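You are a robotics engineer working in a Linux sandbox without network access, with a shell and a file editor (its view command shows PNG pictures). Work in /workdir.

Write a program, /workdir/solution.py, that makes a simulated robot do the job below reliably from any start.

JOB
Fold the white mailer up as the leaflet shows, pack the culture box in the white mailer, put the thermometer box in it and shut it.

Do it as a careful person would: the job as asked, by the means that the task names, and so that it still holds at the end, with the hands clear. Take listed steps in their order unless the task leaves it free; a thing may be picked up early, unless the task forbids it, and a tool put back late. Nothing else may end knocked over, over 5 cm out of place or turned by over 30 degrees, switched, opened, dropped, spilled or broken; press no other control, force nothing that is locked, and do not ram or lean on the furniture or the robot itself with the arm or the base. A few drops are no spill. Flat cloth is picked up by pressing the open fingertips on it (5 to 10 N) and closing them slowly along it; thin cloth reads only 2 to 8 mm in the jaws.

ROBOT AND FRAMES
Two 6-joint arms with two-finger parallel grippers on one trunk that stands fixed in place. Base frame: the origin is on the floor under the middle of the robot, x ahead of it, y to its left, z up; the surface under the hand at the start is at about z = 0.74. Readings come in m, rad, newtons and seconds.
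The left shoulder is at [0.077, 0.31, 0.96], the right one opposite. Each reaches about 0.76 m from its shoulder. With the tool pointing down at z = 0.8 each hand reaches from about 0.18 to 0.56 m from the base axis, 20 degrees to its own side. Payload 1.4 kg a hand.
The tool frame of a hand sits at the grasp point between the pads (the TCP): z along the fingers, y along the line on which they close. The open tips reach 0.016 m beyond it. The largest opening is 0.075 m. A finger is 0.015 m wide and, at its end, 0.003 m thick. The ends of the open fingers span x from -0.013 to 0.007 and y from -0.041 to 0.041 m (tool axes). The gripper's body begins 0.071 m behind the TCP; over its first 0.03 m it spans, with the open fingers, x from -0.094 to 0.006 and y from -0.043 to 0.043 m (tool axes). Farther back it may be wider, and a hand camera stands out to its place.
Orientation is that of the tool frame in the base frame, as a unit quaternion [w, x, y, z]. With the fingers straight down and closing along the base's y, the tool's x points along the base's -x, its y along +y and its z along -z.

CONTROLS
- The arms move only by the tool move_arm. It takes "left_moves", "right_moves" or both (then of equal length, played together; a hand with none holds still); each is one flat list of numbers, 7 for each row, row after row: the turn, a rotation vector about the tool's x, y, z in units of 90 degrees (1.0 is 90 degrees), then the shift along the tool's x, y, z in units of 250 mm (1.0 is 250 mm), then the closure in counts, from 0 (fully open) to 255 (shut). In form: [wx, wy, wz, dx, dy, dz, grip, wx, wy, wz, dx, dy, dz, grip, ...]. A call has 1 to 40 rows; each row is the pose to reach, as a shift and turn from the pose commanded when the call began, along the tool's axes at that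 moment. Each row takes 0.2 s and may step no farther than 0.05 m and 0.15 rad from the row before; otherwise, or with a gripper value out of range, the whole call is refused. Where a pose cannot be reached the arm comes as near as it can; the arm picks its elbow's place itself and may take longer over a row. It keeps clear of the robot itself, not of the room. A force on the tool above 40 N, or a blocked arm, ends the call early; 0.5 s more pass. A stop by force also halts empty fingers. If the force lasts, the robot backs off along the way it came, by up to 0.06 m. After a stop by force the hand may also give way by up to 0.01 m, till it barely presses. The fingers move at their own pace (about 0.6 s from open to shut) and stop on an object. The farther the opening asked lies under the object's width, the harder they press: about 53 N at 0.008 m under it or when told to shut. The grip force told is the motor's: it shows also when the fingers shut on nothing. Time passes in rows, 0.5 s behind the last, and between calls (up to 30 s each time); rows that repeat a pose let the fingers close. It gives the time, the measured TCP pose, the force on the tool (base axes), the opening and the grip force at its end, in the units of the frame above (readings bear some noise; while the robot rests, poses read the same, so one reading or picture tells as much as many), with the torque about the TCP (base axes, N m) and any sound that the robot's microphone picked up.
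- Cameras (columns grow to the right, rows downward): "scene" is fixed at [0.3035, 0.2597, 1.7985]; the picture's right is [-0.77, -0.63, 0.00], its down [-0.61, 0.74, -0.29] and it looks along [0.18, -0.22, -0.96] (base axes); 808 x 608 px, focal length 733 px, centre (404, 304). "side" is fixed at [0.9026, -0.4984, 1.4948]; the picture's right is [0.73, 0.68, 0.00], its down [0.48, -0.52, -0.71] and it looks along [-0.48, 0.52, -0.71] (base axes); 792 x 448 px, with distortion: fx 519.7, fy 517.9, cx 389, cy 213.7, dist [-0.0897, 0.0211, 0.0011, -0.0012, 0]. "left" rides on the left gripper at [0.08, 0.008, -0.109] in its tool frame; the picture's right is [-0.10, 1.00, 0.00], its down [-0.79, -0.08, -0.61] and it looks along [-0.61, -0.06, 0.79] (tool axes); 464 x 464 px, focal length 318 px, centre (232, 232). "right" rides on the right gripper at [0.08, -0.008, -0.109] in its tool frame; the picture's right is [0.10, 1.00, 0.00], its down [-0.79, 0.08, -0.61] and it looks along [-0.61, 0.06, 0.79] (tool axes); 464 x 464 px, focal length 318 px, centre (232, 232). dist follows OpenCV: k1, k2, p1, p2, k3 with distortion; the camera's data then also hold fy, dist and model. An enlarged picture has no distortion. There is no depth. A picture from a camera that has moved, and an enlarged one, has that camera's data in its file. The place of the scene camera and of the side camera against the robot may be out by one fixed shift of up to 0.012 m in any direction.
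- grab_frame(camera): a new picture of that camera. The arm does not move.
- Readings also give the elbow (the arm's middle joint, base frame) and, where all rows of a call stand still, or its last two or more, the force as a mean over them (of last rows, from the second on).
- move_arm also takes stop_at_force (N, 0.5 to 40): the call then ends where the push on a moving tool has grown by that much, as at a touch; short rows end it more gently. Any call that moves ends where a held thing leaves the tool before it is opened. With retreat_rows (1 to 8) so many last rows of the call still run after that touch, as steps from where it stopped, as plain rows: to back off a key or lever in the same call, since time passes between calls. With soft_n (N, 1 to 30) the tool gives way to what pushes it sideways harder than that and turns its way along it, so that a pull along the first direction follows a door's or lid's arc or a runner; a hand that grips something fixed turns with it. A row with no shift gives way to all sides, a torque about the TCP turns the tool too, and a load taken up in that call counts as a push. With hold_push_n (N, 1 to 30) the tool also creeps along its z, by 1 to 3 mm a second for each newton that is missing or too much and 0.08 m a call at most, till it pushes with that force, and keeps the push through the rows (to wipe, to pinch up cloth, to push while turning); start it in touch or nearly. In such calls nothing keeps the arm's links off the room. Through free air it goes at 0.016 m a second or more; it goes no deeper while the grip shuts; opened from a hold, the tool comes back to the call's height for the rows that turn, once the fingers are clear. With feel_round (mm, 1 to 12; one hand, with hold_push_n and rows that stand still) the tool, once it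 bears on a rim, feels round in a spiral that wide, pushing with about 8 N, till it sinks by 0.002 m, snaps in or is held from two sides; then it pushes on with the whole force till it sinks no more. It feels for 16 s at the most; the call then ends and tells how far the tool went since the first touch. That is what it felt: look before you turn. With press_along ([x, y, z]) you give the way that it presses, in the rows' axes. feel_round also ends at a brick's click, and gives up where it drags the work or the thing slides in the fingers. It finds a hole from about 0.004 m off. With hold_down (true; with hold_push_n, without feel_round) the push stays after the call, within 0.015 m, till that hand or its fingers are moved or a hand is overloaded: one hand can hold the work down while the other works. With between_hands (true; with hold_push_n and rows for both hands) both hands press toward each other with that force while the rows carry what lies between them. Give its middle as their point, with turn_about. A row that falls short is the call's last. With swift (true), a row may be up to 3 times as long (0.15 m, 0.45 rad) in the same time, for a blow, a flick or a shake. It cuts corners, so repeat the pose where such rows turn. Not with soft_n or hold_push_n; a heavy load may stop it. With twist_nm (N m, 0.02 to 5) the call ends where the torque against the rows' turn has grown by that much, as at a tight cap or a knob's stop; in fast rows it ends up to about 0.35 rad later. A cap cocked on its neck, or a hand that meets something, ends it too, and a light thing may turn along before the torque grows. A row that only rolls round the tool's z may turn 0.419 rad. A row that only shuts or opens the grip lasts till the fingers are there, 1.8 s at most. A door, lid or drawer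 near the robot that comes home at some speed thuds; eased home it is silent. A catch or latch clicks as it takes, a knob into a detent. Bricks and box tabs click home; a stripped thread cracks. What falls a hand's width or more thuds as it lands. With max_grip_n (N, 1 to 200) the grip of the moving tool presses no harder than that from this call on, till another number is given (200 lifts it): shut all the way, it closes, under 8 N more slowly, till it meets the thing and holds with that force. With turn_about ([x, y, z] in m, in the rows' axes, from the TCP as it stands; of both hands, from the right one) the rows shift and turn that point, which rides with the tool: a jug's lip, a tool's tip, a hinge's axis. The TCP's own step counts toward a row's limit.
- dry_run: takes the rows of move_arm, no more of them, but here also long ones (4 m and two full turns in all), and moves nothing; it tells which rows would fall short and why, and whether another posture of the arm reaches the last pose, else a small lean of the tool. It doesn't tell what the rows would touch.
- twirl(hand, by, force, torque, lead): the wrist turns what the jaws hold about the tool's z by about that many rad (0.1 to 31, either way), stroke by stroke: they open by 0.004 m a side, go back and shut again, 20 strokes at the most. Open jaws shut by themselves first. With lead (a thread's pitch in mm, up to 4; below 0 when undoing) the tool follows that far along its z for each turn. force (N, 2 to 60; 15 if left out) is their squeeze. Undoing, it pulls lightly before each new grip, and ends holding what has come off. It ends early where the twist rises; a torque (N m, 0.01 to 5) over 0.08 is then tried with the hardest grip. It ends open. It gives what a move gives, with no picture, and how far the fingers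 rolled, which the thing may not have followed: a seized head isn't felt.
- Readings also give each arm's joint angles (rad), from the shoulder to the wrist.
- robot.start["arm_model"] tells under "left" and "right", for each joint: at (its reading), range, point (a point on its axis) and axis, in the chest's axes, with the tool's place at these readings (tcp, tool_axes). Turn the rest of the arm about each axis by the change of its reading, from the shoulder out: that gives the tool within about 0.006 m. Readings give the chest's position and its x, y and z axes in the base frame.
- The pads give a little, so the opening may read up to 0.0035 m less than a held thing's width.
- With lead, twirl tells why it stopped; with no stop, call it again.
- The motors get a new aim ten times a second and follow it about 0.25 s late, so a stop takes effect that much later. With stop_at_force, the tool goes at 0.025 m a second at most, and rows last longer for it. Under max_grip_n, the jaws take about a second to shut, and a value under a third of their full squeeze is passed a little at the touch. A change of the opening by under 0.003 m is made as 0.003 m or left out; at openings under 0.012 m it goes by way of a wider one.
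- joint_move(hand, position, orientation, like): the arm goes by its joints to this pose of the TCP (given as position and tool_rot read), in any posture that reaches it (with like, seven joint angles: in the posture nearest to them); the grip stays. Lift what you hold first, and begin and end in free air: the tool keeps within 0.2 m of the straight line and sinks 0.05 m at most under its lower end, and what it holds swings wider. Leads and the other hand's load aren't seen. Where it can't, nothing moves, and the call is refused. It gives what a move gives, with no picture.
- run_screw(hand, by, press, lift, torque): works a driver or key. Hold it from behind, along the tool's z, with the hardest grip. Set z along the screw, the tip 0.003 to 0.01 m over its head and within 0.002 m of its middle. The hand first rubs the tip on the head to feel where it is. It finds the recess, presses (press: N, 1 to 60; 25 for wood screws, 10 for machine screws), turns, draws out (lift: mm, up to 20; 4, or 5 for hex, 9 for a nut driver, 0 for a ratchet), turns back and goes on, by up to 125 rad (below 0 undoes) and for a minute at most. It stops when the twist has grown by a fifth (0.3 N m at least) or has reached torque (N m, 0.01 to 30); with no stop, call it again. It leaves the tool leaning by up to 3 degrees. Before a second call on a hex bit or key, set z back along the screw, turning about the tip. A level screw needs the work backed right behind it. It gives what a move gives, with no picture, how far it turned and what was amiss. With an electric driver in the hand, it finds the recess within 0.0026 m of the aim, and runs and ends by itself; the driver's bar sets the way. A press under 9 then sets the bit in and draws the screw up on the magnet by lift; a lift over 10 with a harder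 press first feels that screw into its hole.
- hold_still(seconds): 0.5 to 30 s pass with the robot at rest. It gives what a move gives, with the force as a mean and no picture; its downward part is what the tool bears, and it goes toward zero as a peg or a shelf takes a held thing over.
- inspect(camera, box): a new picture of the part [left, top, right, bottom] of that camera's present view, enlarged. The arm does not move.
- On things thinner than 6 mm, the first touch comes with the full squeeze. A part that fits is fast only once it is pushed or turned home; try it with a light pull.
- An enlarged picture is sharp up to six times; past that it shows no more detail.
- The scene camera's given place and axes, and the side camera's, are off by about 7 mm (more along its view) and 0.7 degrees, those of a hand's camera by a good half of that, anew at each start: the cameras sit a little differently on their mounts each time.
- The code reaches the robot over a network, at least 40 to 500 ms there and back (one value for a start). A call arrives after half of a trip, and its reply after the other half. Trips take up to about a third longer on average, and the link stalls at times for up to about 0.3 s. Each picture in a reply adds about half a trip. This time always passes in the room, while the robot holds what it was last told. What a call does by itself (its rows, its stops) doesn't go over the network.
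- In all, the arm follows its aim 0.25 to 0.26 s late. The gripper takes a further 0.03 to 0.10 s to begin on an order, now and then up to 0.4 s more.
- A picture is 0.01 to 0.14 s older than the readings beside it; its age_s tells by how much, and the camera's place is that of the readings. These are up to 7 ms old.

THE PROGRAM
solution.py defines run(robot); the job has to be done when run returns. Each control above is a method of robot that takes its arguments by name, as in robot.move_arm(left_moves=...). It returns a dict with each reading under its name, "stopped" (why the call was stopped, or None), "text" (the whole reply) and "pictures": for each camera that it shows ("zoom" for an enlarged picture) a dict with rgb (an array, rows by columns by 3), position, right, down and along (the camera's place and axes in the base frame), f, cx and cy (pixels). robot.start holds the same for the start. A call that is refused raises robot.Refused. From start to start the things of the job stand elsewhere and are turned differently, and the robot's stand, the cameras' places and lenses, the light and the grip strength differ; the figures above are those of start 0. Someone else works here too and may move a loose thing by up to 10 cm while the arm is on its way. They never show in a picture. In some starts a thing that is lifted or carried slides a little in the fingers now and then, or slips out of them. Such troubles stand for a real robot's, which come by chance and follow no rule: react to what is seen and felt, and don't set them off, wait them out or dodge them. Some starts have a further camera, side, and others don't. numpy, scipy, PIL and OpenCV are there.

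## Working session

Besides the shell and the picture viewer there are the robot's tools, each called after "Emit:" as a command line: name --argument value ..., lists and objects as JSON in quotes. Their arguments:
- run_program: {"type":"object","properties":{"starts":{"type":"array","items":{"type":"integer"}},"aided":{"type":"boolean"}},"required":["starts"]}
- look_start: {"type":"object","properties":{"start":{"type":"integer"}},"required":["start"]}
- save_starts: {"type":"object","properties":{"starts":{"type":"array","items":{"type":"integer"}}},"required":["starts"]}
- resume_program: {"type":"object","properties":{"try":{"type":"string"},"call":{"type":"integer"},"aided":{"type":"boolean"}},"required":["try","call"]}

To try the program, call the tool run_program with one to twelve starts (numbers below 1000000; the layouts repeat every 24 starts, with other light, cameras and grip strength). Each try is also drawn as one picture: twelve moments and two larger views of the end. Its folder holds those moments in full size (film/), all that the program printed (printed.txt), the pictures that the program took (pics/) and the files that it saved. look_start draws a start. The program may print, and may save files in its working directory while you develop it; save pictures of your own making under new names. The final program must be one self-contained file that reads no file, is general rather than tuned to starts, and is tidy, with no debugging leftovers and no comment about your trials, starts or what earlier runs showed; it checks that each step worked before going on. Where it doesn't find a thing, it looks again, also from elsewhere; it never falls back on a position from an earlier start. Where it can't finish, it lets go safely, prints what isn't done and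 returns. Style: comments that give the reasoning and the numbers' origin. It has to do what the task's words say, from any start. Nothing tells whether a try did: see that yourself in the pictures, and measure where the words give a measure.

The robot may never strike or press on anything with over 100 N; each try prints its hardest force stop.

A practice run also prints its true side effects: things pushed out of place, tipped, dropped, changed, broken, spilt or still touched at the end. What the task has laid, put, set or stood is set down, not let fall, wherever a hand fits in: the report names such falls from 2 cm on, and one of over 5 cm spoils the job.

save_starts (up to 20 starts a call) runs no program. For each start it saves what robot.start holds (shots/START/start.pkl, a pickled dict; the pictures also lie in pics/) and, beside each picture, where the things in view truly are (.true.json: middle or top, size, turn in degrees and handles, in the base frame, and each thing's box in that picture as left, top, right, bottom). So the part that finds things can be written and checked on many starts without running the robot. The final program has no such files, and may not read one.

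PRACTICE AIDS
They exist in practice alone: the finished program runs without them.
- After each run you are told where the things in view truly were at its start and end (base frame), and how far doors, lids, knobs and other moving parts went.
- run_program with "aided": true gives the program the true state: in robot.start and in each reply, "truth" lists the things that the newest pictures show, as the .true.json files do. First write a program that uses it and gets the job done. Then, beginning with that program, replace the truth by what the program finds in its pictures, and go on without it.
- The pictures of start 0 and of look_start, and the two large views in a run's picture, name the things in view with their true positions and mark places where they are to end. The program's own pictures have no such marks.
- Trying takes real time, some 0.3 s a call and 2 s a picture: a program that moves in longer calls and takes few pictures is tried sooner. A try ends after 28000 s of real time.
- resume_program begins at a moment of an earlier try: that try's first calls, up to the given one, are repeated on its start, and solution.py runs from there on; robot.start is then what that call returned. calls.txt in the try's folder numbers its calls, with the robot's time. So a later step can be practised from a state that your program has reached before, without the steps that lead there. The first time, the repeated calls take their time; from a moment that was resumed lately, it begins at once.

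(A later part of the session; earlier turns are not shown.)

View /workdir/v/a.png

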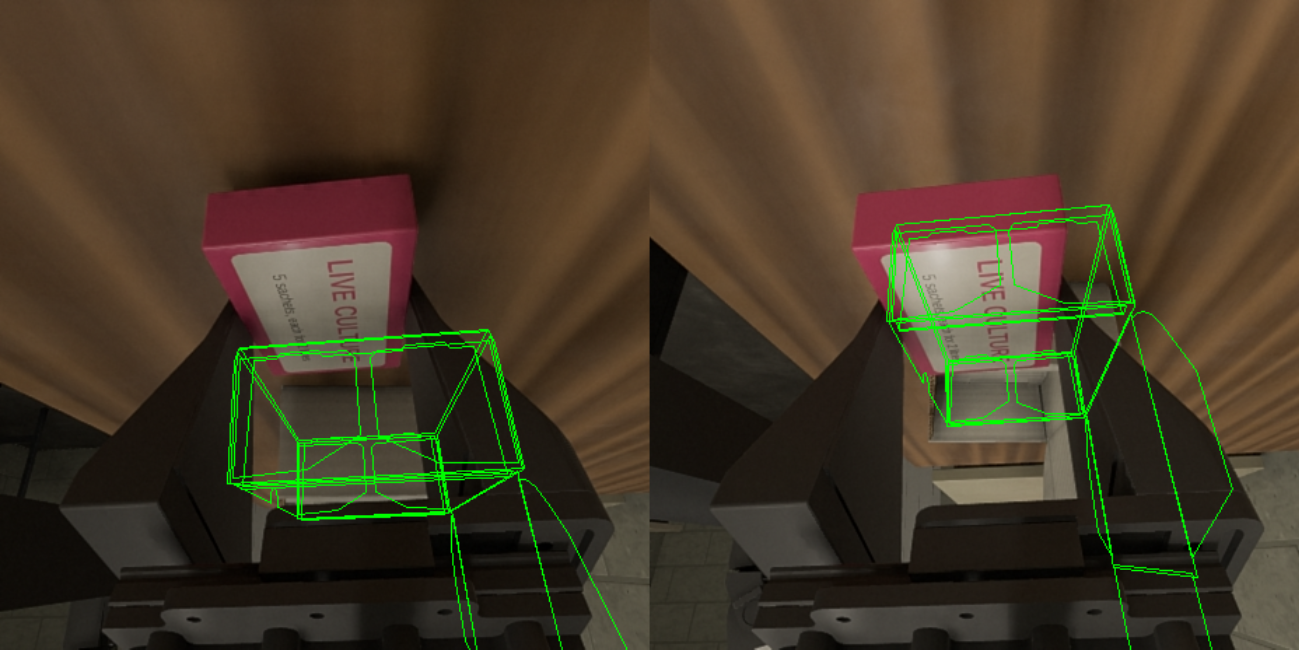

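```bash
cd /workdir && grep "^\(49[5-9]\|5[0-3][0-9]\) " runs/100_start251/trace.txt | cut -c1-200; grep "^\(69[5-9]\|7[0-3][0-9]\) " runs/100_start254/trace.txt | cut -c1-220; cat src/h_lid.py; cat src/b_model.py | sed -n 85,133p
```

```text
495 withdraw26 r[240,-45,171] m[0,0,1] p[0,0,0] F[1,3,1] w75/0 | 
499 peer_in242 r[59,-26,130] m[-1,-1,0] p[0,0,0] F[2,-2,0] w75/0 | 
500 peer_in243 r[60,-24,131] m[-0,1,1] p[0,0,0] F[2,-3,1] w75/0 | 
502 peer_in245 r[242,-47,169] m[2,-2,-1] p[0,0,0] F[1,3,-1] w75/0 | 
503 peer_in242 l[-60,-26,130] m[0,-1,-0] p[0,0,0] F[-2,-2,0] w75/0 | 
504 peer_in243 l[-60,-25,130] m[-0,0,0] p[0,0,0] F[-1,-1,1] w75/0 | 
506 peer_in245 l[-241,-43,169] m[-1,2,-1] p[0,0,0] F[-1,2,0] w75/0 | 
507 overview118 l[-330,-112,242] m[-0,1,2] p[0,0,0] F[-0,-1,-0] w75/0 | 
509 look_for256 r[241,-47,170] m[1,-2,0] p[0,0,0] F[1,2,-1] w75/0 | 
510 look_for256 l[-242,-48,169] m[-2,-3,-1] p[0,0,0] F[1,0,1] w75/0 | 
511 nudge111 l[-98,16,87] m[13,26,21] p[0,0,0] F[-3,-1,8] w0/39 | wL=-3 X=381 Y=-69 yaw=-98 tilt=4
512 nudge112 l[-116,-5,9] m[-5,6,3] p[0,0,0] F[-0,-1,1] w0/39 | wL=-1 yaw=-101 tilt=0
513 nudge112 l[-110,-7,9] m[1,3,3] p[0,0,0] F[0,1,1] w0/40 | 
514 nudge112 l[-110,-7,9] m[1,3,3] p[0,0,0] F[0,0,1] w0/40 | 
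515 nudge113 l[-219,-10,6] m[2,0,0] p[0,0,0] F[1,3,-1] w0/40 | X=383 Y=-67
516 nudge114 l[-213,-6,66] m[-2,4,-0] p[0,0,0] F[0,1,-2] w0/39 | 
517 overview118 l[-330,-113,244] m[-0,0,4] p[0,0,0] F[0,2,1] w75/0 | lid=1
519 pick127 l[-269,-6,67] m[-1,1,2] p[0,0,0] F[-1,1,0] w75/0 | 
521 pick137 l[-265,-8,27] m[-1,1,2] p[0,0,0] F[0,-0,1] w75/0 | 
522 pick138 l[-265,-7,8] m[-1,1,3] p[0,0,0] F[-1,0,0] w75/0 | 
523 pick138 l[-265,-8,7] m[-0,1,2] p[0,0,0] F[0,0,1] w75/0 | 
524 pick141 l[-265,-7,7] m[-0,1,2] p[0,0,0] F[-1,0,1] w51/13 | 
525 carry171 l[-264,-8,16] m[0,0,-1] p[0,0,0] F[-0,-1,-2] w51/12 | 
526 carry172 l[-337,-13,17] m[1,-0,0] p[0,0,0] F[-0,2,-1] w51/12 | 
527 set_down177 l[-338,-15,7] m[1,-2,2] p[0,0,-2] F[-0,-1,6] w51/12 | 
528 set_down181 l[-338,-14,5] m[1,-1,-0] p[0,0,0] F[0,-1,1] w71/0 | 
529 put_on_table186 l[-338,-9,67] m[0,4,2] p[0,0,0] F[1,-0,-1] w71/0 | 
530 overview118 l[-332,-113,241] m[-3,0,1] p[0,0,0] F[-2,-1,-2] w75/0 | 
532 park60 l[-551,-191,210] m[-1,-0,0] p[0,0,0] F[3,-2,-1] w75/0 | 
533 pick127 l[-338,-11,67] m[-1,1,2] p[0,0,0] F[-1,2,-0] w75/0 | 
535 pick137 l[-336,-13,27] m[-0,2,2] p[0,0,0] F[-0,1,2] w75/0 | 
536 pick137 l[-336,-12,26] m[0,2,1] p[0,0,0] F[1,-0,2] w75/0 | 
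537 pick137 l[-336,-13,26] m[-0,2,1] p[0,0,0] F[1,1,1] w75/0 | 
538 pick138 l[-336,-13,6] m[-0,1,1] p[0,0,0] F[-1,0,2] w75/0 | 
539 pick141 l[-336,-14,6] m[0,1,1] p[0,0,0] F[-0,0,2] w51/13 | 
696 shut_lid110 l[-127,-5,110] m[-2,-2,-1] p[0,0,0] F[-1,-2,0] w0/46 | 
697 shut_lid111 l[-107,-4,74] m[-2,-1,0] p[0,0,0] F[-0,-0,1] w0/46 | 
698 shut_lid112 l[-107,-7,60] m[-6,-4,-7] p[4,0,-24] F[-8,-1,29] w0/46 | 
699 shut_lid118 r[25,79,233] m[-2,-1,2] p[0,0,0] F[2,-3,-1] w75/0 | 
700 shut_lid119 r[-5,81,169] m[-0,2,-1] p[0,0,0] F[-1,0,1] w75/0 | 
701 shut_lid120 r[-5,53,165] m[0,0,-4] p[-0,-1,-0] F[-2,4,0] w75/0 | lid=6
702 shut_lid120 r[-4,22,158] m[1,2,-4] p[0,-3,-0] F[-1,5,-0] w75/0 | back=91 lid=23
703 shut_lid120 r[-5,-10,142] m[-0,-2,-2] p[1,-3,-1] F[2,0,0] w75/0 | lid=43
704 shut_lid120 r[-4,-11,143] m[1,-4,-2] p[1,-3,-0] F[1,0,-1] w75/0 | 
705 shut_lid122 r[-6,0,138] m[-1,-1,1] p[-0,-1,-1] F[2,-2,1] w75/0 | lid=41 Y=-9
706 shut_lid124 r[-5,-1,135] m[0,-3,0] p[0,-1,-1] F[-2,3,2] w57/0 | tuck=64
707 shut_lid124 r[-2,0,127] m[3,-2,-4] p[-0,2,-3] F[-1,2,3] w48/1 | lid=47 tuck=91
708 shut_lid124 r[-1,-5,119] m[4,-3,-5] p[-0,4,-3] F[-1,-2,3] w40/2 | lid=52 tuck=111
709 shut_lid124 r[-2,-12,108] m[3,2,-1] p[-0,4,-2] F[1,-3,3] w40/1 | lid=62 tuck=116
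710 shut_lid124 r[-3,-13,101] m[2,7,5] p[-1,4,-2] F[2,-3,4] w39/2 | lid=65 tuck=121
711 shut_lid124 r[-3,-14,101] m[2,7,5] p[-1,3,-1] F[2,-2,4] w39/3 | 
712 shut_lid124 r[-4,-15,100] m[1,5,4] p[-1,1,-1] F[1,-1,4] w39/3 | 
714 shut_lid124 r[-5,-18,96] m[-0,6,6] p[-0,1,-2] F[-1,-0,3] w38/4 | lid=69
715 shut_lid124 r[-5,-18,96] m[0,6,5] p[-0,1,-2] F[0,0,4] w38/3 | 
716 shut_lid133 r[-4,-24,86] m[1,5,-2] p[-0,-1,-3] F[2,0,0] w75/1 | lid=77 tuck=100
717 shut_lid133 r[1,-43,67] m[6,-3,-6] p[0,-1,-3] F[-1,1,3] w75/1 | front=89 lid=90 tuck=90
718 shut_lid133 r[1,-43,64] m[6,-2,0] p[0,-1,-3] F[2,1,10] w75/0 | lid=91 tuck=89
719 shut_lid133 r[1,-43,64] m[6,-2,-1] p[-1,-1,-5] F[3,-0,10] w75/0 | 
720 shut_lid135 r[2,-45,62] m[7,-3,-2] p[0,0,-10] F[2,-1,16] w75/0 | 
721 shut_lid137 r[-1,-41,87] m[4,1,-2] p[0,0,0] F[1,-0,-1] w75/0 | 
722 leave184 r[9,-38,128] m[-4,4,4] p[0,0,0] F[0,-1,-1] w75/0 | 
723 leave185 r[242,-43,169] m[2,2,-1] p[0,0,0] F[-1,-1,-0] w75/0 | 
724 leave184 l[-117,3,103] m[3,6,1] p[0,0,0] F[-0,0,-1] w0/46 | 
725 leave185 l[-240,-46,167] m[-0,-1,-3] p[0,0,0] F[-0,2,-0] w74/0 | 
731 park60 l[-550,-205,212] m[1,0,2] p[0,0,0] F[-0,1,-1] w74/0 r[551,-161,210] m[2,1,0] p[0,0,0] F[-3,-1,-1] w75/0 | 
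from g_fold import *


class Closer(Folder):
    """Steps 6 and 7 of the leaflet."""

    def on_tuck(self, first, last, force, off=3):
        """The right hand's shut fingers behind the tuck, 43 mm from its crease, from one angle to another."""
        # A third of the push goes towards the free edge, or the fingertip would creep into the crease.
        return self.arc(1, "tuck", ["tuck"], [(angle, (-8, 288 - angle / 45, -off), (31, 13, -94), 0, (0, force / 3, force))
                                              for angle in (first, last)])

    def tuck_felt(self):
        """The cameras see the tuck edge-on or white on white, so the fingertip has to tell its angle."""
        _, y, z = self.tip_at("right") - apply(panel_poses(np.eye(4), self.angles)["lid"], PANELS["tuck"][1])
        if not 0.024 < np.hypot(y, z) < 0.061:
            # Along the crease the way is free, on whichever side of the tuck the finger has got.
            self.resume("right")
            self.go("right", self.arms["right"].goal.shifted(0.15 * self.base[:3, 0]))
            raise Trouble("the finger has slipped on the tuck")
        return np.degrees(np.arctan2(-y, z))

    def fold_tuck(self):
        """The left hand clamps lid and back wall at their crease; the right one bends the tuck."""
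        around, clamp = self.at(-1, (77, 56, 101), (73, 0, -90), 44), self.at(-1, (77, 61.5, 101), (73, 0, -90))
        self.travel(-1, self.backed(around, 90))
        self.arrive("left", around, step=0.016)
        self.go("left", clamp, rest=3)
        need(0.0005 < self.arms["left"].opening < 0.012 or self.fake, "the left hand has missed the lid")
        self.base = self.base @ pose(None, (self.tip_at("left")[1] - FRONT_Y) * EY)
        self.expect("back", 1, 90, FIRM)
        self.expect("lid", 1, 0)
        angle = self.degrees("tuck")
        start, *_, touch = self.on_tuck(angle - 22, angle, 0, 6)
        self.travel(1, start.shifted(self.base[:3, :3] @ (0.14, 0, 0.01)))
        self.go("right", start, touch, step=0.02, rest=0)
        # The crease takes about 0.27 N m, or 6.3 N, and the arm's friction some newtons more. The aim keeps
        # just ahead of the fingertip, so that the push stays square, and the push follows the headway made.
        felt, force = angle, 6.5
        for _ in range(24):
            last, angle = angle, np.clip(felt + 14, angle, 118)
            aims = self.on_tuck(last, angle, force)[1:]
            held = clamp.pushing(3.2 * np.cos(np.radians(angle)) * self.base[:3, 1])
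            self.follow(right=through(self.arms["right"].goal, aims), left=through(self.arms["left"].goal, [held]))
            before, felt = felt, self.tuck_felt()
            self.expect("tuck", 1, SET * (felt - 13))
            if felt > 107:
                break
            force = np.clip(force + 0.14 * (9 - felt + before), 6.5 - felt / 50, 12)
        self.rep("right", "tuck %.0f" % felt)
        aims = self.on_tuck(angle, 0.75 * angle, 1.5)[1:] + self.on_tuck(0.7 * angle, 0.45 * angle, 0, 8)
        self.follow(0, right=through(self.arms["right"].goal, aims, 0.016), left=[clamp])
        if felt > 100:
            self.expect("tuck", 1, SET * (felt + 6), FIRM)
        self.leave(1, 20)
        self.go("left", around, rest=1)
        self.leave(-1, 90)

    def fold_wing(self, side):
        """One finger pushes a wing in; then the hand pinches it flat against the lid."""
        hand, posture = HAND_AT[side], (70, 0, -90)
        self.hold_front(-side)
        rest = self.degrees("wing", side)
        keys = [(rest - 22, (130, 164, -3), posture, 75, 0), (rest, (129, 164, -3), posture, 75, 1.5)] + onward(
            [(60, (127, 164, -2), posture, 75, 3.5), (100, (126, 164, -1), posture, 60, 4),
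             (125, (123, 164, 0), posture, 34, 2), (150, (120, 164, 0), posture, 21, 0)], rest)
        aims = self.arc(side, "wing", ["wing"], keys, 1)
        self.travel(side, self.backed(aims[0], 50))
        self.go(hand, aims[0])
        self.sweep(side, aims, 2)
        self.go(hand, self.at(side, (66, 58, 104), posture), rest=3)
        keys = [(172, (120, 164, 0), posture, 9, 0), (125, (123, 164, 0), posture, 40, 0),
                (95, (126, 164, -2), posture, 56, 0), (70, (126, 164, -12), posture, 62, 0)]
        self.go(hand, *self.arc(side, "wing", ["wing"], keys, 1), step=0.016, rest=0)
        self.expect("wing", side, 90)
        self.leave(side, 40)
        self.leave_front(-side)

    def over_corner(self, lid, along, tuck=None, down=0, bend=0, push=0, lift=0, tilt=0, gap=75):
        """The right hand's rear fingertip on the lid, along mm from its hinge, and the front one
        on the tuck, down mm from its crease; without tuck, the fingers are open. push and bend
        are the two tips' forces, square to the board."""
        angles = {**self.angles, "lid": np.radians(lid), **({"tuck": np.radians(tuck)} if tuck else {})}
        poses = panel_poses(np.eye(4), angles)
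        rear = 1000 * apply(poses["lid"], np.array([-5, 124.5 + along, -lift]) / 1000)
        span = turn(EX, np.radians(tilt)) @ (-1.044 * gap * EY)
        if tuck:
            span = 1000 * apply(poses["tuck"], np.array([-5, 244.1 + down, 0]) / 1000) - rear
        posture = turn(EX, np.arctan2(-span[2], -span[1])) @ attitude(1, 27, 0, -90)
        force = push * poses["lid"][:3, 2] + bend * poses["tuck"][:3, 2]
        aim = self.at(1, rear, posture, np.linalg.norm(span) / 1.044, -1, force)
        aim.angles, aim.axes = angles, self.base[:3, :3] @ poses["lid"][:3, :3]
        return aim

    def seen_through(self, shape, lid):
        """The share of a lid that stood ajar at these degrees where the hands' cameras see the table instead."""
        pts = np.stack(np.meshgrid(np.linspace(-0.085, 0.085, 35), np.linspace(0.15, 0.24, 19), [0]), -1).reshape(-1, 3)
        pts = apply(panel_poses(self.base, {**self.angles, "lid": np.radians(lid)})["lid"], pts)
        wood = []
        for hand, pic in zip(HANDS, shape.pics[1:]):
            uv = pic.project(pts)
            telling = pic.usable(uv) & np.isinf(board_depth(pic, self.panels(), uv))
            wood += list(wooden(pic, self.white[hand], uv[None])[0, telling])
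        return np.sum(wood) / max(len(wood), 20)

    def shut_lid(self):
        """The tuck clears the front wall only when bent past square, so the right hand pinches
        it round the lid's edge till it is inside. The left hand holds the mailer down."""
        brace = self.at(-1, (101, -3, 67), (29, 0, 35))
        self.travel(-1, self.backed(brace, 50))
        self.arrive("left", self.backed(brace, 8))
        self.go("left", brace, brace.pushing(self.base[:3, :3] @ (3.5, 0, -24)), step=0.008)
        # Pushed by the lid, the back wall comes forward as far as its ears let it.
        self.expect("back", 1, 91, FIRM)
        lid, tuck = min(self.degrees("lid"), 40), self.degrees("tuck")
        # From 94 mm up the lid, the tuck's edge is as far off as the fingers open, and would jam between them.
        start = self.over_corner(lid, 106, lift=10 - max(lid, 0) / 10, tilt=min(0, 20 - lid) * 0.7)
        self.travel(1, self.backed(start, 70))
        self.go("right", start)
        self.sweep(1, [self.over_corner(a, 105, push=min(2.4, 0.12 * (a - lid)), tilt=min(0, 20 - a) * 0.7)
                       for a in np.linspace(lid, 40, int((40 - lid) / 8) + 1)], 2)
        self.go("right", self.over_corner(39, 94, push=1, tilt=-16), step=0.008)
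        self.arms["right"].grip_limit = 14
        self.sweep(1, [self.over_corner(*key) for key in [
            (40, 94, tuck - 12, 38, 0, 1.5), (40, 92, tuck, 38, 0.5, 1), (40, 90, max(tuck, 82), 38, 2, 0.2),
            (41, 88, max(tuck, 95), 38, 3.2, 0.4), (42, 86, 106, 38, 4.2, 1), (46, 86, 114, 37, 5, 1.8),
            (53, 86, 114, 37, 5, 2.2), (59, 86, 114, 36, 5, 2.4), (64, 86, 113, 35, 5, 2.4), (69, 87, 110, 33, 4.8, 2.4),
            (73, 88, 107, 31, 4.4, 2.6)]], 3)
        self.peek("tuck in")
        self.arms["right"].grip_limit = 200
        self.expect("tuck", 1, 96)
        # The front finger has to rise as it opens, to pass over the front wall.
        self.sweep(1, [self.over_corner(74, 89, push=3, tilt=28, gap=41)] + [
            self.over_corner(a, along, push=push) for a, along, push in [(75, 92, 3), (80, 97, 3.5), (85, 100, 4), (90, 102, 5)]], 4)
        self.go("right", self.over_corner(90, 102, push=10))
        self.rep("right", "pressed")
        self.go("right", self.over_corner(90, 102), self.over_corner(90, 102, lift=25), step=0.006)
        self.expect("lid", 1, 90)
        self.expect("tuck", 1, 90)
        self.leave(1, 40)
        self.leave(-1, 40)
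    for a, b in zip(outline, np.roll(outline, -1, 0)):
        length = np.linalg.norm(b - a)
        if length < 0.004:
            continue
        n = max(1, int(round(length / step)))
        pts += [a + (b - a) * (i + 0.5) / n for i in range(n)]
        normals += [np.array([b[1] - a[1], a[0] - b[0]]) / length] * n
    return np.array(pts), np.array(normals)


def blank_outline(step):
    """Points and outward normals on the rim of the flat blank's upper face, slots included."""
    found = [along_outline(p[3], step) for p in PANELS.values()] + [along_outline(s, step) for s in SLOTS]
    pts, normals = (np.concatenate(c) for c in zip(*found))
    free = np.ones(len(pts), bool)
    for p in PANELS.values():
        free &= ~inside(p[3], pts + 0.0035 * normals)
    for s in SLOTS:
        free |= inside(s, pts + 0.0035 * normals)
    pts, normals = pts[free], normals[free]
    return np.c_[pts, np.full(len(pts), BOARD)], np.c_[normals, np.zeros(len(pts))]


# --------------------------------------------------------------- the hands
TIP_Z, OPEN = 0.016, 0.075


def box_corners(xs, ys, zs):
    return np.array([(x, y, z) for x in xs for y in ys for z in zs], float)


def hand_parts(opening):
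    """Convex pieces of a hand (tool frame), measured in pictures of it from three sides."""
    h = 500 * opening
    parts = []
    for s in (1, -1):
        # A finger is a wedge: (x from, x to, z, thickness) in mm.
        cuts = [(-6, 6.5, 16, 3), (-26, 6.5, -7, 7.5), (-66, 7, -42, 18), (-97, 7, -64, 24), (-97, 7, -73, 24)]
        for pair in zip(cuts, cuts[1:]):
            parts.append(np.concatenate([box_corners((a, b), (s * h, s * (h + t)), (z,)) for a, b, z, t in pair]))
    parts.append(box_corners((-98, 8), (-max(49, h + 24), max(49, h + 24)), (-96, -71)))
    parts.append(box_corners((-92, -12), (-32, 32), (-150, -96)))
    parts.append(box_corners((-78, -10), (-38, 38), (-215, -150)))
    parts.append(box_corners((-14, 80), (-14, 14), (-128, -114)))
    parts.append(box_corners((72, 108), (-22, 22), (-140, -104)))
    return [p / 1000 for p in parts]


HAND_BODY = np.concatenate(hand_parts(OPEN))
```

View /workdir/runs/100_start254/film.png

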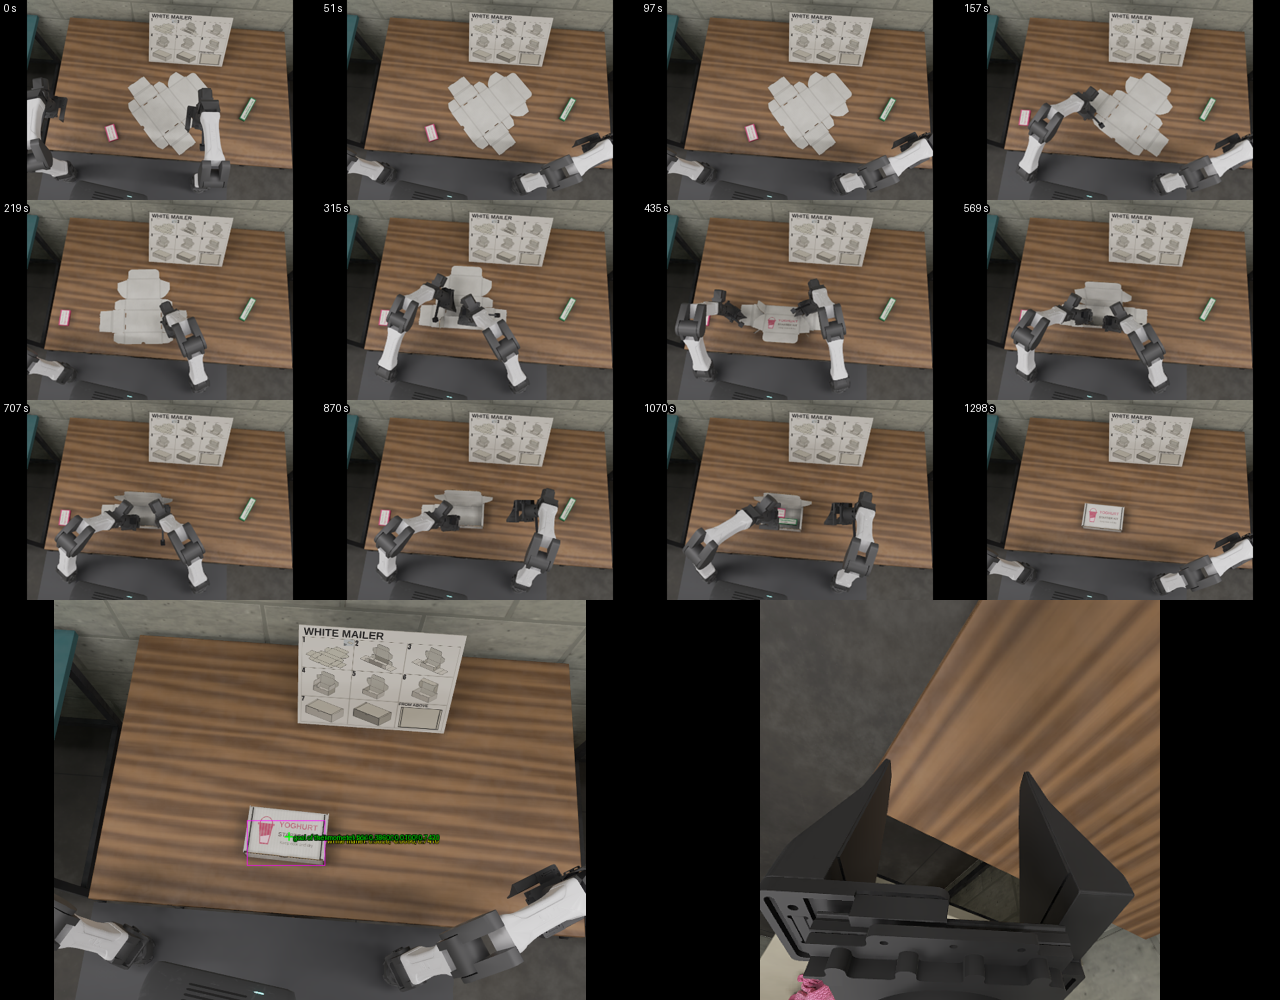

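```bash
cd /workdir; grep "^\(129\|13[0-9]\) " runs/100_start253/trace.txt | cut -c1-200; awk '$1>=356 && $1<=480' runs/100_start254/trace.txt | grep -v "leave\|hold_front" | cut -c1-150; cat src/g_fold.py
```

```text
129 crack219 r[73,-56,71] m[3,-5,-2] p[0,0,0] F[-0,1,1] w75/0 | 
130 crack220 r[72,-51,12] m[2,-0,-1] p[0,0,0] F[1,0,2] w75/0 | 
131 crack221 r[72,-53,6] m[2,-2,3] p[0,0,-8] F[2,2,18] w75/0 | 
132 crack225 r[72,-58,4] m[2,-7,1] p[0,0,-8] F[2,-3,16] w69/0 | 
134 crack226 r[72,-93,4] m[0,0,0] p[0,0,0] F[2,-3,9] w68/0 | 
135 withdraw19 l[-240,-45,170] m[0,0,0] p[0,0,0] F[-2,2,0] w75/0 | 
136 withdraw21 l[-240,-45,170] m[0,0,0] p[0,0,0] F[-1,2,0] w75/0 | 
137 park60 l[-540,-175,209] m[0,0,-1] p[0,0,0] F[2,-0,-0] w75/0 | 
138 withdraw19 r[71,-94,5] m[0,-1,1] p[0,0,0] F[2,-2,4] w75/0 | X=362
139 withdraw21 r[88,-93,73] m[-4,3,2] p[0,0,0] F[0,-0,-1] w75/0 | 
360 right_back153 r[158,99,174] m[0,1,0] p[0,0,0] F[-1,-4,-0] w50/0 | 
361 right_back154 r[103,100,125] m[1,-2,1] p[0,0,0] F[1,1,2] w50/0 | 
362 right_back155 r[103,69,130] m[1,0,-0] p[0,0,0] F[-0,-3,0] w2/60 | back=86 wR=-12
363 right_back156 r[104,67,130] m[2,-0,-0] p[0,0,0] F[1,3,-0] w2/60 | back=88 wR=-2
364 right_back157 r[104,67,129] m[2,-0,-1] p[0,0,0] F[0,1,-3] w50/0 | 
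367 fold_side190 r[255,-19,65] m[0,-4,-2] p[0,0,0] F[-0,0,1] w0/44 | 
368 fold_side191 r[227,-14,5] m[1,1,-1] p[0,0,0] F[2,1,-1] w0/44 | 
369 fold_side206 r[220,-15,15] m[2,1,0] p[-0,-0,0] F[3,3,-1] w0/44 | oR=3 tR=3 iR=18
370 fold_side206 r[212,-17,33] m[1,-0,1] p[-1,0,0] F[3,1,-1] w0/44 | oR=8 tR=6 iR=23
371 fold_side206 r[204,-17,47] m[2,1,0] p[-1,0,-1] F[3,2,-1] w0/44 | oR=12 tR=9 iR=26
372 fold_side206 r[193,-17,58] m[3,1,-3] p[-2,0,-1] F[2,2,-2] w0/45 | oR=18 tR=10 iR=29
373 fold_side206 r[178,-18,72] m[2,0,-1] p[-2,0,-1] F[3,2,-1] w0/44 | oR=30
374 fold_side206 r[162,-18,82] m[1,0,-1] p[-2,0,-1] F[2,2,0] w0/44 | oR=43 iR=28 feR=87
375 fold_side206 r[142,-20,87] m[-0,-2,-2] p[-2,0,-1] F[1,2,-1] w0/44 | oR=60 tR=7 iR=22
376 fold_side206 r[122,-20,87] m[0,-2,-1] p[-2,0,-1] F[1,1,-1] w0/44 | oR=75 tR=5 iR=19 feR=89
377 fold_side206 r[105,-19,83] m[1,-1,0] p[-2,0,-2] F[2,-2,1] w0/45 | oR=89 iR=17 beR=90
378 fold_side206 r[92,-20,84] m[-3,-2,2] p[-5,1,-5] F[5,-3,4] w20/0 | tR=16 iR=31
379 fold_side206 r[86,-20,80] m[-5,-2,1] p[-4,1,-7] F[2,-0,6] w35/1 | tR=29 iR=33
380 fold_side206 r[82,-19,76] m[-6,-1,1] p[-2,1,-7] F[-0,1,6] w48/2 | tR=48
381 fold_side206 r[90,-20,66] m[5,-2,-6] p[-1,0,-7] F[1,2,2] w48/1 | oR=79 tR=80
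382 fold_side206 r[90,-20,65] m[6,-2,-3] p[0,-0,-8] F[3,-2,11] w48/1 | feR=90
383 fold_side206 r[90,-21,63] m[5,-3,0] p[1,0,-9] F[5,-3,17] w48/1 | tR=78 iR=35
384 fold_side206 r[81,-18,54] m[3,0,-1] p[1,1,-4] F[1,-2,5] w51/0 | back=90 oR=89 tR=97 iR=32
385 fold_side206 r[66,-17,40] m[1,1,-1] p[0,1,-3] F[1,-2,3] w56/1 | 
386 fold_side206 r[66,-17,40] m[2,1,-1] p[-0,1,-3] F[2,-1,3] w56/0 | 
387 fold_side210 r[76,-12,21] m[-0,4,6] p[0,0,0] F[2,-2,3] w29/1 | iR=59
388 latch_side224 r[100,-11,21] m[0,5,9] p[0,0,3] F[-2,1,2] w9/41 | tR=70 iR=110
389 latch_side230 r[100,-11,21] m[0,5,9] p[0,0,0] F[-1,1,6] w8/41 | 
390 latch_side234 r[100,-16,17] m[0,0,5] p[0,0,-17] F[-0,2,19] w9/41 | 
391 latch_side234 r[101,-18,16] m[1,-2,4] p[0,0,-21] F[-0,2,23] w9/41 | 
392 latch_side234 r[101,-19,15] m[1,-3,3] p[0,0,-25] F[-0,2,26] w9/41 | 
393 latch_side236 r[100,-12,19] m[0,4,7] p[0,0,-4] F[-1,-1,9] w9/41 | 
394 latch_side240 r[100,-13,20] m[-0,3,8] p[0,0,0] F[-1,0,0] w30/0 | iR=107
395 latch_side241 r[98,-10,92] m[-2,6,2] p[0,0,0] F[-0,0,-2] w30/0 | 
396 press_top252 r[102,-12,92] m[1,0,0] p[0,0,0] F[1,-2,-0] w0/44 | 
397 press_top253 r[99,-8,73] m[0,1,-0] p[0,0,0] F[0,0,1] w0/44 | 
398 press_top256 r[97,-9,66] m[-0,-1,-1] p[0,0,-10] F[0,1,19] w0/43 | 
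399 press_top256 r[99,-15,59] m[1,-7,-8] p[0,0,-24] F[1,1,27] w0/43 | iR=105
400 press_top258 r[100,-12,95] m[-2,1,-2] p[0,0,0] F[1,0,-2] w0/44 | 
401 fold_side213 r[242,-44,168] m[2,1,-2] p[0,0,0] F[-0,-1,-2] w75/0 | 
412 right_back153 r[162,69,176] m[1,2,0] p[0,0,0] F[-1,-3,0] w50/0 | 
413 right_back154 r[102,63,132] m[1,-2,2] p[0,0,0] F[2,0,1] w50/0 | 
414 right_back155 r[103,70,130] m[2,1,0] p[0,0,0] F[-2,-3,-0] w2/60 | wR=-12
415 right_back156 r[104,67,131] m[2,0,1] p[0,0,0] F[1,3,2] w2/60 | wR=-3
416 right_back157 r[103,68,131] m[1,1,1] p[0,0,0] F[1,3,-0] w50/0 | 
419 fold_side203 r[194,-32,44] m[1,-2,-0] p[0,0,0] F[0,1,1] w70/0 | oR=51 beR=88
420 fold_side204 r[105,-18,51] m[-1,0,1] p[-2,0,0] F[4,1,0] w40/0 | oR=90 beR=90
421 fold_side206 r[88,-22,61] m[2,-4,-5] p[-0,-0,-4] F[-1,3,1] w30/1 | oR=84 tR=62 iR=68
422 fold_side206 r[87,-22,61] m[1,-4,-2] p[1,0,-4] F[0,1,2] w35/1 | oR=82 tR=57
423 fold_side206 r[82,-21,54] m[2,-3,-2] p[1,0,-4] F[-1,1,3] w45/1 | oR=84 tR=53 iR=78
424 fold_side206 r[71,-20,42] m[2,-2,-4] p[1,1,-2] F[2,-3,1] w52/0 | oR=86 tR=59
425 fold_side206 r[64,-16,42] m[0,2,1] p[1,0,-0] F[1,-2,1] w56/0 | iR=75
426 fold_side206 r[64,-16,42] m[0,2,1] p[1,0,-0] F[0,-2,2] w56/1 | X=394
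427 fold_side210 r[76,-14,17] m[-0,2,3] p[0,0,0] F[3,-1,2] w29/0 | oR=88 tR=72 iR=88
428 latch_side224 r[102,-12,17] m[2,4,5] p[0,0,3] F[-2,2,-0] w8/45 | oR=90 tR=69 iR=111
429 latch_side230 r[101,-13,17] m[1,3,5] p[0,0,0] F[-2,1,0] w8/45 | 
430 latch_side234 r[100,-17,13] m[0,-1,1] p[0,0,-17] F[-1,2,16] w8/45 | 
431 latch_side234 r[101,-20,11] m[1,-4,-1] p[0,0,-21] F[-1,1,19] w8/45 | 
432 latch_side234 r[101,-22,10] m[1,-6,-2] p[0,0,-25] F[-2,1,23] w8/45 | 
433 latch_side236 r[99,-15,16] m[-1,1,4] p[0,0,-4] F[-0,-1,7] w8/45 | 
434 latch_side240 r[100,-14,16] m[0,2,4] p[0,0,0] F[-1,1,-1] w30/0 | iR=106
435 latch_side241 r[97,-10,91] m[-3,6,1] p[0,0,0] F[0,-0,-0] w30/0 | 
436 press_top252 r[101,-11,92] m[0,1,1] p[0,0,0] F[1,-2,-1] w0/46 | 
437 press_top253 r[99,-9,71] m[1,-0,-2] p[0,0,0] F[0,1,2] w0/46 | 
438 press_top256 r[97,-10,67] m[-1,-2,-0] p[0,0,-10] F[2,0,14] w0/46 | tR=70
439 press_top256 r[98,-15,60] m[1,-7,-7] p[0,0,-24] F[1,0,27] w0/46 | 
440 press_top258 r[101,-11,96] m[-0,2,0] p[0,0,0] F[-0,1,-2] w0/46 | 
441 fold_side213 r[241,-44,171] m[1,1,1] p[0,0,0] F[-1,-1,-0] w75/0 | 
452 right_back153 r[161,77,174] m[0,2,-1] p[0,0,0] F[-0,-3,-1] w50/0 | 
453 right_back154 r[100,66,130] m[-2,-4,0] p[0,0,0] F[-1,1,1] w50/0 | 
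454 right_back155 r[102,68,129] m[0,-0,-1] p[0,0,0] F[-1,-4,-1] w2/60 | front=92 oR=52 tR=52 iR=65 beR=88 wR=-13
455 right_back156 r[102,66,126] m[0,-1,-4] p[0,0,0] F[-0,2,-0] w2/60 | wR=-3
456 right_back157 r[102,66,127] m[0,-1,-3] p[0,0,0] F[0,2,-1] w50/0 | 
459 fold_side203 r[193,-31,44] m[-0,-1,-1] p[0,0,0] F[1,0,2] w70/0 | 
460 fold_side204 r[105,-18,50] m[-0,0,-0] p[-2,-0,0] F[3,2,-0] w40/1 | oR=90 beR=90
461 fold_side206 r[88,-21,59] m[2,-3,-8] p[-0,0,-4] F[-1,2,-0] w29/1 | oR=85 tR=64 iR=70 yaw=-88
462 fold_side206 r[86,-22,60] m[1,-4,-3] p[1,-0,-3] F[-1,-0,-0] w37/2 | oR=83 tR=59 iR=68
463 fold_side206 r[82,-23,55] m[2,-5,-2] p[2,-0,-2] F[-1,1,1] w42/1 | oR=85 tR=55 iR=79
464 fold_side206 r[72,-20,45] m[2,-2,-1] p[1,0,-2] F[0,-2,2] w52/0 | tR=58 iR=78
465 fold_side206 r[65,-17,41] m[1,1,0] p[0,1,-2] F[1,-3,1] w56/0 | 
466 fold_side206 r[65,-17,41] m[1,1,-0] p[0,1,-2] F[1,-1,2] w56/0 | 
467 fold_side210 r[76,-15,17] m[0,1,2] p[0,0,0] F[3,-2,1] w29/0 | oR=88 tR=72 iR=88
468 latch_side224 r[102,-14,17] m[2,2,5] p[0,0,3] F[-1,1,-1] w8/60 | oR=90 tR=70 iR=110
469 latch_side230 r[102,-14,16] m[2,2,4] p[0,0,0] F[-1,1,3] w9/15 | 
470 latch_side234 r[100,-18,13] m[0,-2,1] p[0,0,-17] F[-1,2,12] w9/15 | tR=73 iR=107
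471 latch_side234 r[101,-21,11] m[1,-5,-1] p[0,0,-21] F[-0,1,16] w9/16 | tR=75 iR=105
472 latch_side234 r[101,-22,10] m[1,-6,-2] p[0,0,-25] F[-0,1,21] w9/16 | tR=80 iR=100
473 latch_side236 r[100,-15,14] m[0,1,2] p[0,0,-4] F[1,-2,7] w9/16 | 
474 latch_side240 r[100,-15,15] m[0,1,3] p[0,0,0] F[-0,-0,-1] w30/0 | 
475 latch_side241 r[97,-11,92] m[-3,5,2] p[0,0,0] F[-0,0,-3] w30/0 | 
476 fold_side213 r[244,-43,168] m[4,2,-2] p[0,0,0] F[-1,-3,0] w75/0 | 
from f_moves import *


def onward(keys, rest):
    """The keys of an arc that still lie ahead of a crease at rest (degrees)."""
    return [key for key in keys if key[0] > rest + 4]


# A side flap's three creases (outer wall, wall top, inner wall) in the states that it comes to rest in.
SIDE_CREASES = ("outer", "top", "inner")
CRACKED, SPRUNG, STANDING, LATCHED = (0, 0, 13), (50, 42, 66), (88, 70, 108), (90, 80, 99)


class Folder(Mover):
    """Steps 2 to 5 of the leaflet. A crease springs back to a good half of the angle that it
    was folded to, so whatever is to stand upright is folded over to about 160 degrees."""

    def on_front(self, side, gap=0):
        """Fingers astride the front wall: low, or higher up once the wrist would meet the folded tuck."""
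        x, z, lean = (58, 46, 43) if self.degrees("tuck") > 30 else (48, 22, 33)
        return self.at(side, (x, -61.5 - gap / 15, z), (lean, 0, -90), gap)

    def hold_front(self, side, push=PRESS):
        hand = HAND_AT[side]
        self.travel(side, self.backed(self.on_front(side, 36), 75))
        self.arrive(hand, self.on_front(side, 36), step=0.016)
        self.go(hand, self.on_front(side), rest=2)
        need(0.0005 < self.arms[hand].opening < 0.012 or self.fake, "the %s hand has missed the front wall" % hand)
        # The light mailer has gone along to where the fingers met.
        self.base = self.base @ pose(None, (self.tip_at(hand)[1] + FRONT_Y) * EY)
        self.go(hand, self.on_front(side).pushing(push))
        self.rep(hand, "holding")
        self.expect("front", side, 90, self.give["front"])

    def leave_front(self, side):
        self.go(HAND_AT[side], self.arms[HAND_AT[side]].goal.pushing(0), self.on_front(side, 24))
        self.leave(side, 75)

    def raise_front(self):
        if self.degrees("front") < 10:
            self.crack(1, (70, -51), (0, -1), 73.7, 18, -90, 42)
            self.expect("front", 1, 20)
            self.look(("front", 0, 45))
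            need(self.degrees("front") >= 10, "the front wall's crease has not broken")
        self.hold(-1, (35, 30, 3), (35, -5, 0))
        rest = self.degrees("front")
        low, high = (26, 40, -90), (24, 35, -90)
        keys = [(rest, (55, -135, -17), low, 75, 0), (rest + 2, (55, -115, -11), low, 75, (0, 2, 0.5))] + onward(
            [(35, (55, -107, -14), low, 75, (0, 2, 2)), (55, (55, -106, -7), low, 75, (0, 1, 3.5)),
             (75, (55, -112, -1), low, 75, 4.5), (100, (55, -113, -2), high, 75, 5), (130, (55, -113, -2), high, 75, 5),
             (145, (55, -113, -1), high, 75, 9), (162, (55, -114, -1), high, 75, 20)], rest)
        aims = self.arc(1, "front", ["front"], keys, 1)
        self.travel(1, aims[0].shifted(0.05 * EZ))
        self.go("right", aims[0])
        self.sweep(1, aims)
        keys = [keys[-1], (140, (55, -113, -1), high, 75, 3), (90, (55, -113, -4), high, 75, 0),
                (75, (55, -150, -8), high, 75, 0)]
        self.go("right", *self.arc(1, "front", ["front"], keys, 1), step=0.02, rest=0)
        self.expect("front", 1, 86)
        self.leave(1, 20)
        self.leave(-1)

    def on_wing(self, back, wing, gap, push=0, out=0, swivel=None):
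        """The right hand astride the right wing, its lower fingertip under the wing's root or out mm farther out."""
        angles = {**self.angles, "back": np.radians(back), ("wing", 1): np.radians(wing)}
        poses = panel_poses(np.eye(4), angles)
        lid, flap = poses["lid"][:3, :3], poses["wing", 1]
        # To stay within the wrist's range, the hand swivels on the wing as the lid rises.
        swivel = swivel or 20 - back / 2
        aim = self.at(1, 1000 * apply(flap, [0.102, 0.19, 0]) + out * lid[:, 0], flap[:3, :3] @ attitude(1, 90, swivel, swivel),
                      gap, -1, push * lid[:, 2])
        aim.angles, aim.axes = angles, self.base[:3, :3] @ lid
        return aim

    def lift_lid(self):
        """The back wall has no free edge, so its crease is broken by lifting the lid, and that by a wing."""
        if self.degrees("wing") < 11:
            self.crack(1, (79, 197), (1, 0), 67.5, 39, 0, 40)
            self.expect("wing", 1, 20)
            self.look((("wing", 1), 0, 45))
            need(self.degrees("wing") >= 11, "the wing's crease has not broken")
        self.hold(-1, (40, -18, 3), (20, 0, -90))
        # With the wing under 35 degrees, the hand's body would lie on the table.
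        rest, wing = max(0, self.degrees("back")), max(35, self.degrees("wing"))
        entry = self.on_wing(rest, 35, 50 + wing - 35, out=60).shifted(-0.002 * EZ)
        self.travel(1, entry.shifted(0.06 * EZ))
        self.arrive("right", entry)
        # Between fingers 8 mm apart the wing can swivel, but it cannot fold up and slip away.
        self.go("right", self.on_wing(rest, wing, 36), self.on_wing(rest + 2, wing, 8), step=0.006)
        self.expect("back", 1, 38)
        # The crease gives at about 20 degrees and 3 N; beyond 80 degrees the lid would meet the left hand.
        self.sweep(1, [self.on_wing(a, np.interp(a - rest, (0, 35), (wing, 20)), 8, np.interp(a, (0, 15, 25, 40), (0.3, 3, 3, 2)))
                       for a in np.linspace(rest + 2, 78, int((78 - rest) / 7) + 1)], 3)
        self.go("right", self.on_wing(66, 20, 8), self.on_wing(52, 20, 8), self.on_wing(36, 20, 24), step=0.02, rest=0)
        self.leave(1, 70)
        self.leave(-1)

    def raise_back(self):
        """On the floor, the hand that holds the mailer would be in the lid's way; it presses on a side flap."""
        self.hold(-1, (196, -10, 3), (25, 20, 60), 50)
        keys = [(min(36, self.degrees("back") - 4), (84, 183, -14), (76, 13, 18), 0, 0),
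                (55, (78, 174, -9), (78, 3, 35), 0, 1.6), (70, (74, 164, -6), (72, -7, 55), 0, 2),
                (82, (72, 158, -5), (69, -10, 58), 0, 2.2), (110, (68, 146, -5), (52, -28, 60), 0, 2.8),
                (135, (66, 121, -3), (36, -30, 60), 0, 4.5), (145, (66, 120, -3), (32, -30, 60), 0, 16),
                (160, (66, 120, -2), (28, -30, 60), 0, 24)]
        aims = self.arc(1, "back", ["back"], keys)
        self.travel(1, self.backed(aims[0], 90))
        self.go("right", aims[0])
        self.sweep(1, aims, 5)
        # Held for a while, a crease sets a few degrees more.
        self.go("right", self.arms["right"].goal, rest=15)
        keys = [keys[-1], keys[-3][:4] + (2,), keys[-4][:4] + (1,), (95, (76, 150, -6), (62, -15, 60), 0, 0),
                (86, (110, 150, -10), (60, -3, 50), 0, 0), (82, (180, 150, -14), (50, 15, 30), 0, 0)]
        self.go("right", *self.arc(1, "back", ["back"], keys), step=0.02, rest=0)
        self.expect("back", 1, 82)
        self.leave(1, 30)
        self.leave(-1)

    def fold_ear(self, side, ear):
        way = 1 if ear == "back ear" else -1
        postures = {-1: [(25, 45, -80), (38, 22, -84), (45, 14, -86), (46, 8, -86), (45, 2, -88), (41, -5, -94)],
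                    1: [(58, 0, -4), (60, -2, -8), (60, 8, -10), (60, 29, -7), (43, 62, -32), (51, 65, -30)]}[way]
        # Behind a back ear there is room to come down farther off it.
        keys = [(min(self.degrees(ear, side), 0) - 12, (152, 84 * way, -10 - 4 * way), postures[0], 0, 0)] + [
            (angle, (145, 84 * way, -6), posture, 0, push)
            for angle, posture, push in zip((10, 50, 90, 130, 166 + 3 * way), postures[1:], (0.8, 1.3, 1.6, 1.7, 2))]
        aims = self.arc(side, ear, [ear], keys)
        self.travel(side, self.backed(aims[0], 35).shifted(0.025 * EZ))
        self.go(HAND_AT[side], aims[0])
        self.sweep(side, aims, 2)
        back = [keys[-1], keys[-2][:4] + (0.7,), keys[-3][:4] + (0,), (60,) + keys[2][1:4] + (0,)]
        self.go(HAND_AT[side], *self.arc(side, ear, [ear], back), step=0.02, rest=0)
        self.expect(ear, side, 85)
        self.leave(side, 50)

    def loose_ears(self, side):
        return [ear for ear in ("front ear", "back ear") if self.degrees(ear, side) < 66]

    def fold_ears(self, side):
        self.hold_front(-side)
        for ear in self.loose_ears(side):
            self.fold_ear(side, ear)
        self.leave_front(-side)

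    def right_back(self):
        """Stand the back wall up again, and straighten the wing by which it was lifted. Leaning out, the wall
        lifts its ears under the wall top's crease; bent, the wing stands in the rising side flap's way."""
        rest, wing = self.degrees("back"), self.degrees("wing")
        upright = 88.5 - self.degrees("lid") / 2
        aims = [self.on_wing(*key, swivel=-38) for key in [
            (rest, wing, 0), (upright, 5, 0, 0.5), (upright, -13, 0), (upright, -3, 0)]]
        start, end = (Aim(aim.t, 0.05) for aim in (aims[0], aims[-1]))
        self.travel(1, self.backed(start, 75))
        self.go("right", start, step=0.016, rest=0)
        self.go("right", *aims[:3], rest=5)
        self.go("right", aims[3], rest=2)
        self.go("right", end)
        self.expect("back", 1, 88)
        self.expect("wing", 1, 0)
        self.leave(1, 70)

    def expect_side(self, side, state, give=LOOSE):
        for crease, degrees in zip(SIDE_CREASES, state):
            self.expect(crease, side, degrees, give)

    def latched(self, side):
        return self.felt_home("outer", side)

    def look_at_side(self, side):
        states = [] if self.latched(side) else [CRACKED, SPRUNG, STANDING]
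        self.look(guesses=[{(crease, side): v for crease, v in zip(SIDE_CREASES, state)} for state in states])

    def fold_side(self, side):
        """Lift a side flap and fold it over the ears, till its two walls lie between the fingers."""
        hand = HAND_AT[side]
        flat_still = self.degrees("outer", side) < 25
        if flat_still and self.degrees("inner", side) < 6:
            self.crack(side, (167, -5), (1, 0), 68, 24, 0, 33)
            self.expect("inner", side, CRACKED[2])
            self.look((("inner", side), 0, 40))
            need(self.degrees("inner", side) >= 6, "the side flap's crease has not broken")
        self.hold_front(-side)
        if not self.latched(1):
            self.right_back()
        self.clicks = 0
        low, near, far = (54, 16, 0), (185, -18, -1), (215, -18, -1)
        over = ((88, 92, 38), far, (28, 62, 0), 56, 2.2)
        if flat_still:
            entry = self.at(side, (255, -15, 7), low)
            self.travel(side, entry.shifted(0.06 * EZ))
            self.go(hand, entry, self.at(side, (226, -15, 6), low), step=0.008)
            # The first crease to yield takes all the bend; pushed near the inner crease, that is the top one.
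            keys = [((0, 0, 14), (219, -16, -6), low, 0, 0.3), ((15, 10, 30), far, (52, 19, 0), 0, 1),
                    ((50, 8, 26), (205, -18, -1), (47, 23, 0), 0, 1.2), ((86, 8, 25), near, (42, 28, 0), 0, 2),
                    ((90, 16, 27), near, (40, 30, 0), 20, (1, 0, 6)), ((90, 45, 27), near, (36, 37, 0), 48, (1.5, 0, 7.5)),
                    ((90, 70, 27), near, (32, 45, 0), 48, (2, 0, 9)), ((90, 92, 27), near, (29, 52, 0), 48, (3, 0, 10)),
                    ((89, 92, 31), (195, -18, -1), (29, 54, 0), 50, 4), over]
        else:
            # It has been folded before: the lower finger stands it up, and the upper one comes down on it.
            keys = [((angle, 0, 0), (152, -18, depth), posture, gap, push) for angle, depth, posture, gap, push in [
                (40, -14, (62, 15, 0), 70, 0), (55, -4, (60, 16, 0), 66, 0.5), (90, -1, (55, 20, 0), 40, 2.5)]]
            aims = self.arc(side, "outer", SIDE_CREASES, keys, -1)
            self.travel(side, self.backed(aims[0], 50))
            self.go(hand, *aims)
            keys = [((90, 50, 55), near, (53, 20, 0), 26, (1.5, 0, 3)), ((90, 75, 50), near, (36, 37, 0), 40, (2, 0, 5)), over]
        self.sweep(side, self.arc(side, "inner", SIDE_CREASES, keys, 1), 2)
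        self.expect_side(side, STANDING)
        self.arms[hand].grip_limit = 25
        keys = [over, ((89, 92, 55), far, (27, 74, 0), 39, 1), ((89, 94, 66), (227, -16, -1), (24, 90, 0), 29, 0)]
        self.go(hand, *self.arc(side, "inner", SIDE_CREASES, keys, 1), step=0.008)
        need(self.arms[hand].opening < 0.036, "the side flap has not folded in between the fingers")
        self.latch_side(side)
        self.travel(side, self.aside(side, self.arms[hand].goal), self.ready(side))
        self.leave_front(-side)

    def latch_side(self, side):
        """A hard pinch drags the tabs over the floor to their slots. It has to be low: higher up, the
        pads' friction locks the inner wall. A lighter pinch, slid down, then makes the tabs click in."""
        hand = HAND_AT[side]
        arm = self.arms[hand]
        for z in (12, 9, 7):
            aim = self.at(side, (100, -16, z), (24, 90, 0))
            arm.grip_limit = 200
            self.go(hand, aim.pushing(3 * EZ), rest=4)
            self.rep(hand, "pinched")
            # With the tabs over their slots, the two walls read 8.7 mm between the fingers.
            over_slots = arm.opening < 0.0105
            if self.clicks < 2:
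                arm.grip_limit = 14
                self.go(hand, aim, rest=3)
                # The pads begin to slide at a push about as great as their squeeze.
                for force in (17, 21, 25):
                    if self.clicks < 2 and self.tip_at(hand)[2] > 0.009:
                        self.go(hand, aim.pushing(-force * EZ), step=0.008)
                self.rep(hand, "slid")
                self.go(hand, aim.pushing(-4 * EZ), rest=0)
            if over_slots or self.clicks >= 2:
                break
        arm.grip_limit = 200
        self.go(hand, Aim(arm.goal.t, 0.03), rest=1)
        self.go(hand, self.at(side, (100, -16, 90), (24, 90, 0), 30), step=0.02, rest=0)
        if over_slots and self.clicks < 2:
            self.press_top(side)
        if self.clicks >= 2:
            self.expect_side(side, LATCHED, FIRM)
            for crease in ("front ear", "back ear", "front"):
                self.expect(crease, side, 90, FIRM)

    def press_top(self, side):
        """Tabs that stand in their slots go home under a push on the wall top's inner edge."""
        hand, aim = HAND_AT[side], self.at(side, (97.5, -8, 67), (12, 50, -90))
        self.travel(side, self.backed(aim, 25))
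        self.arrive(hand, self.backed(aim, 6))
        for force in (10, 24):
            if self.clicks < 2:
                self.go(hand, aim, aim.pushing(-force * EZ), step=0.008, rest=2)
                self.rep(hand, "pressed")
        self.go(hand, aim, self.backed(aim, 30), rest=0)
```

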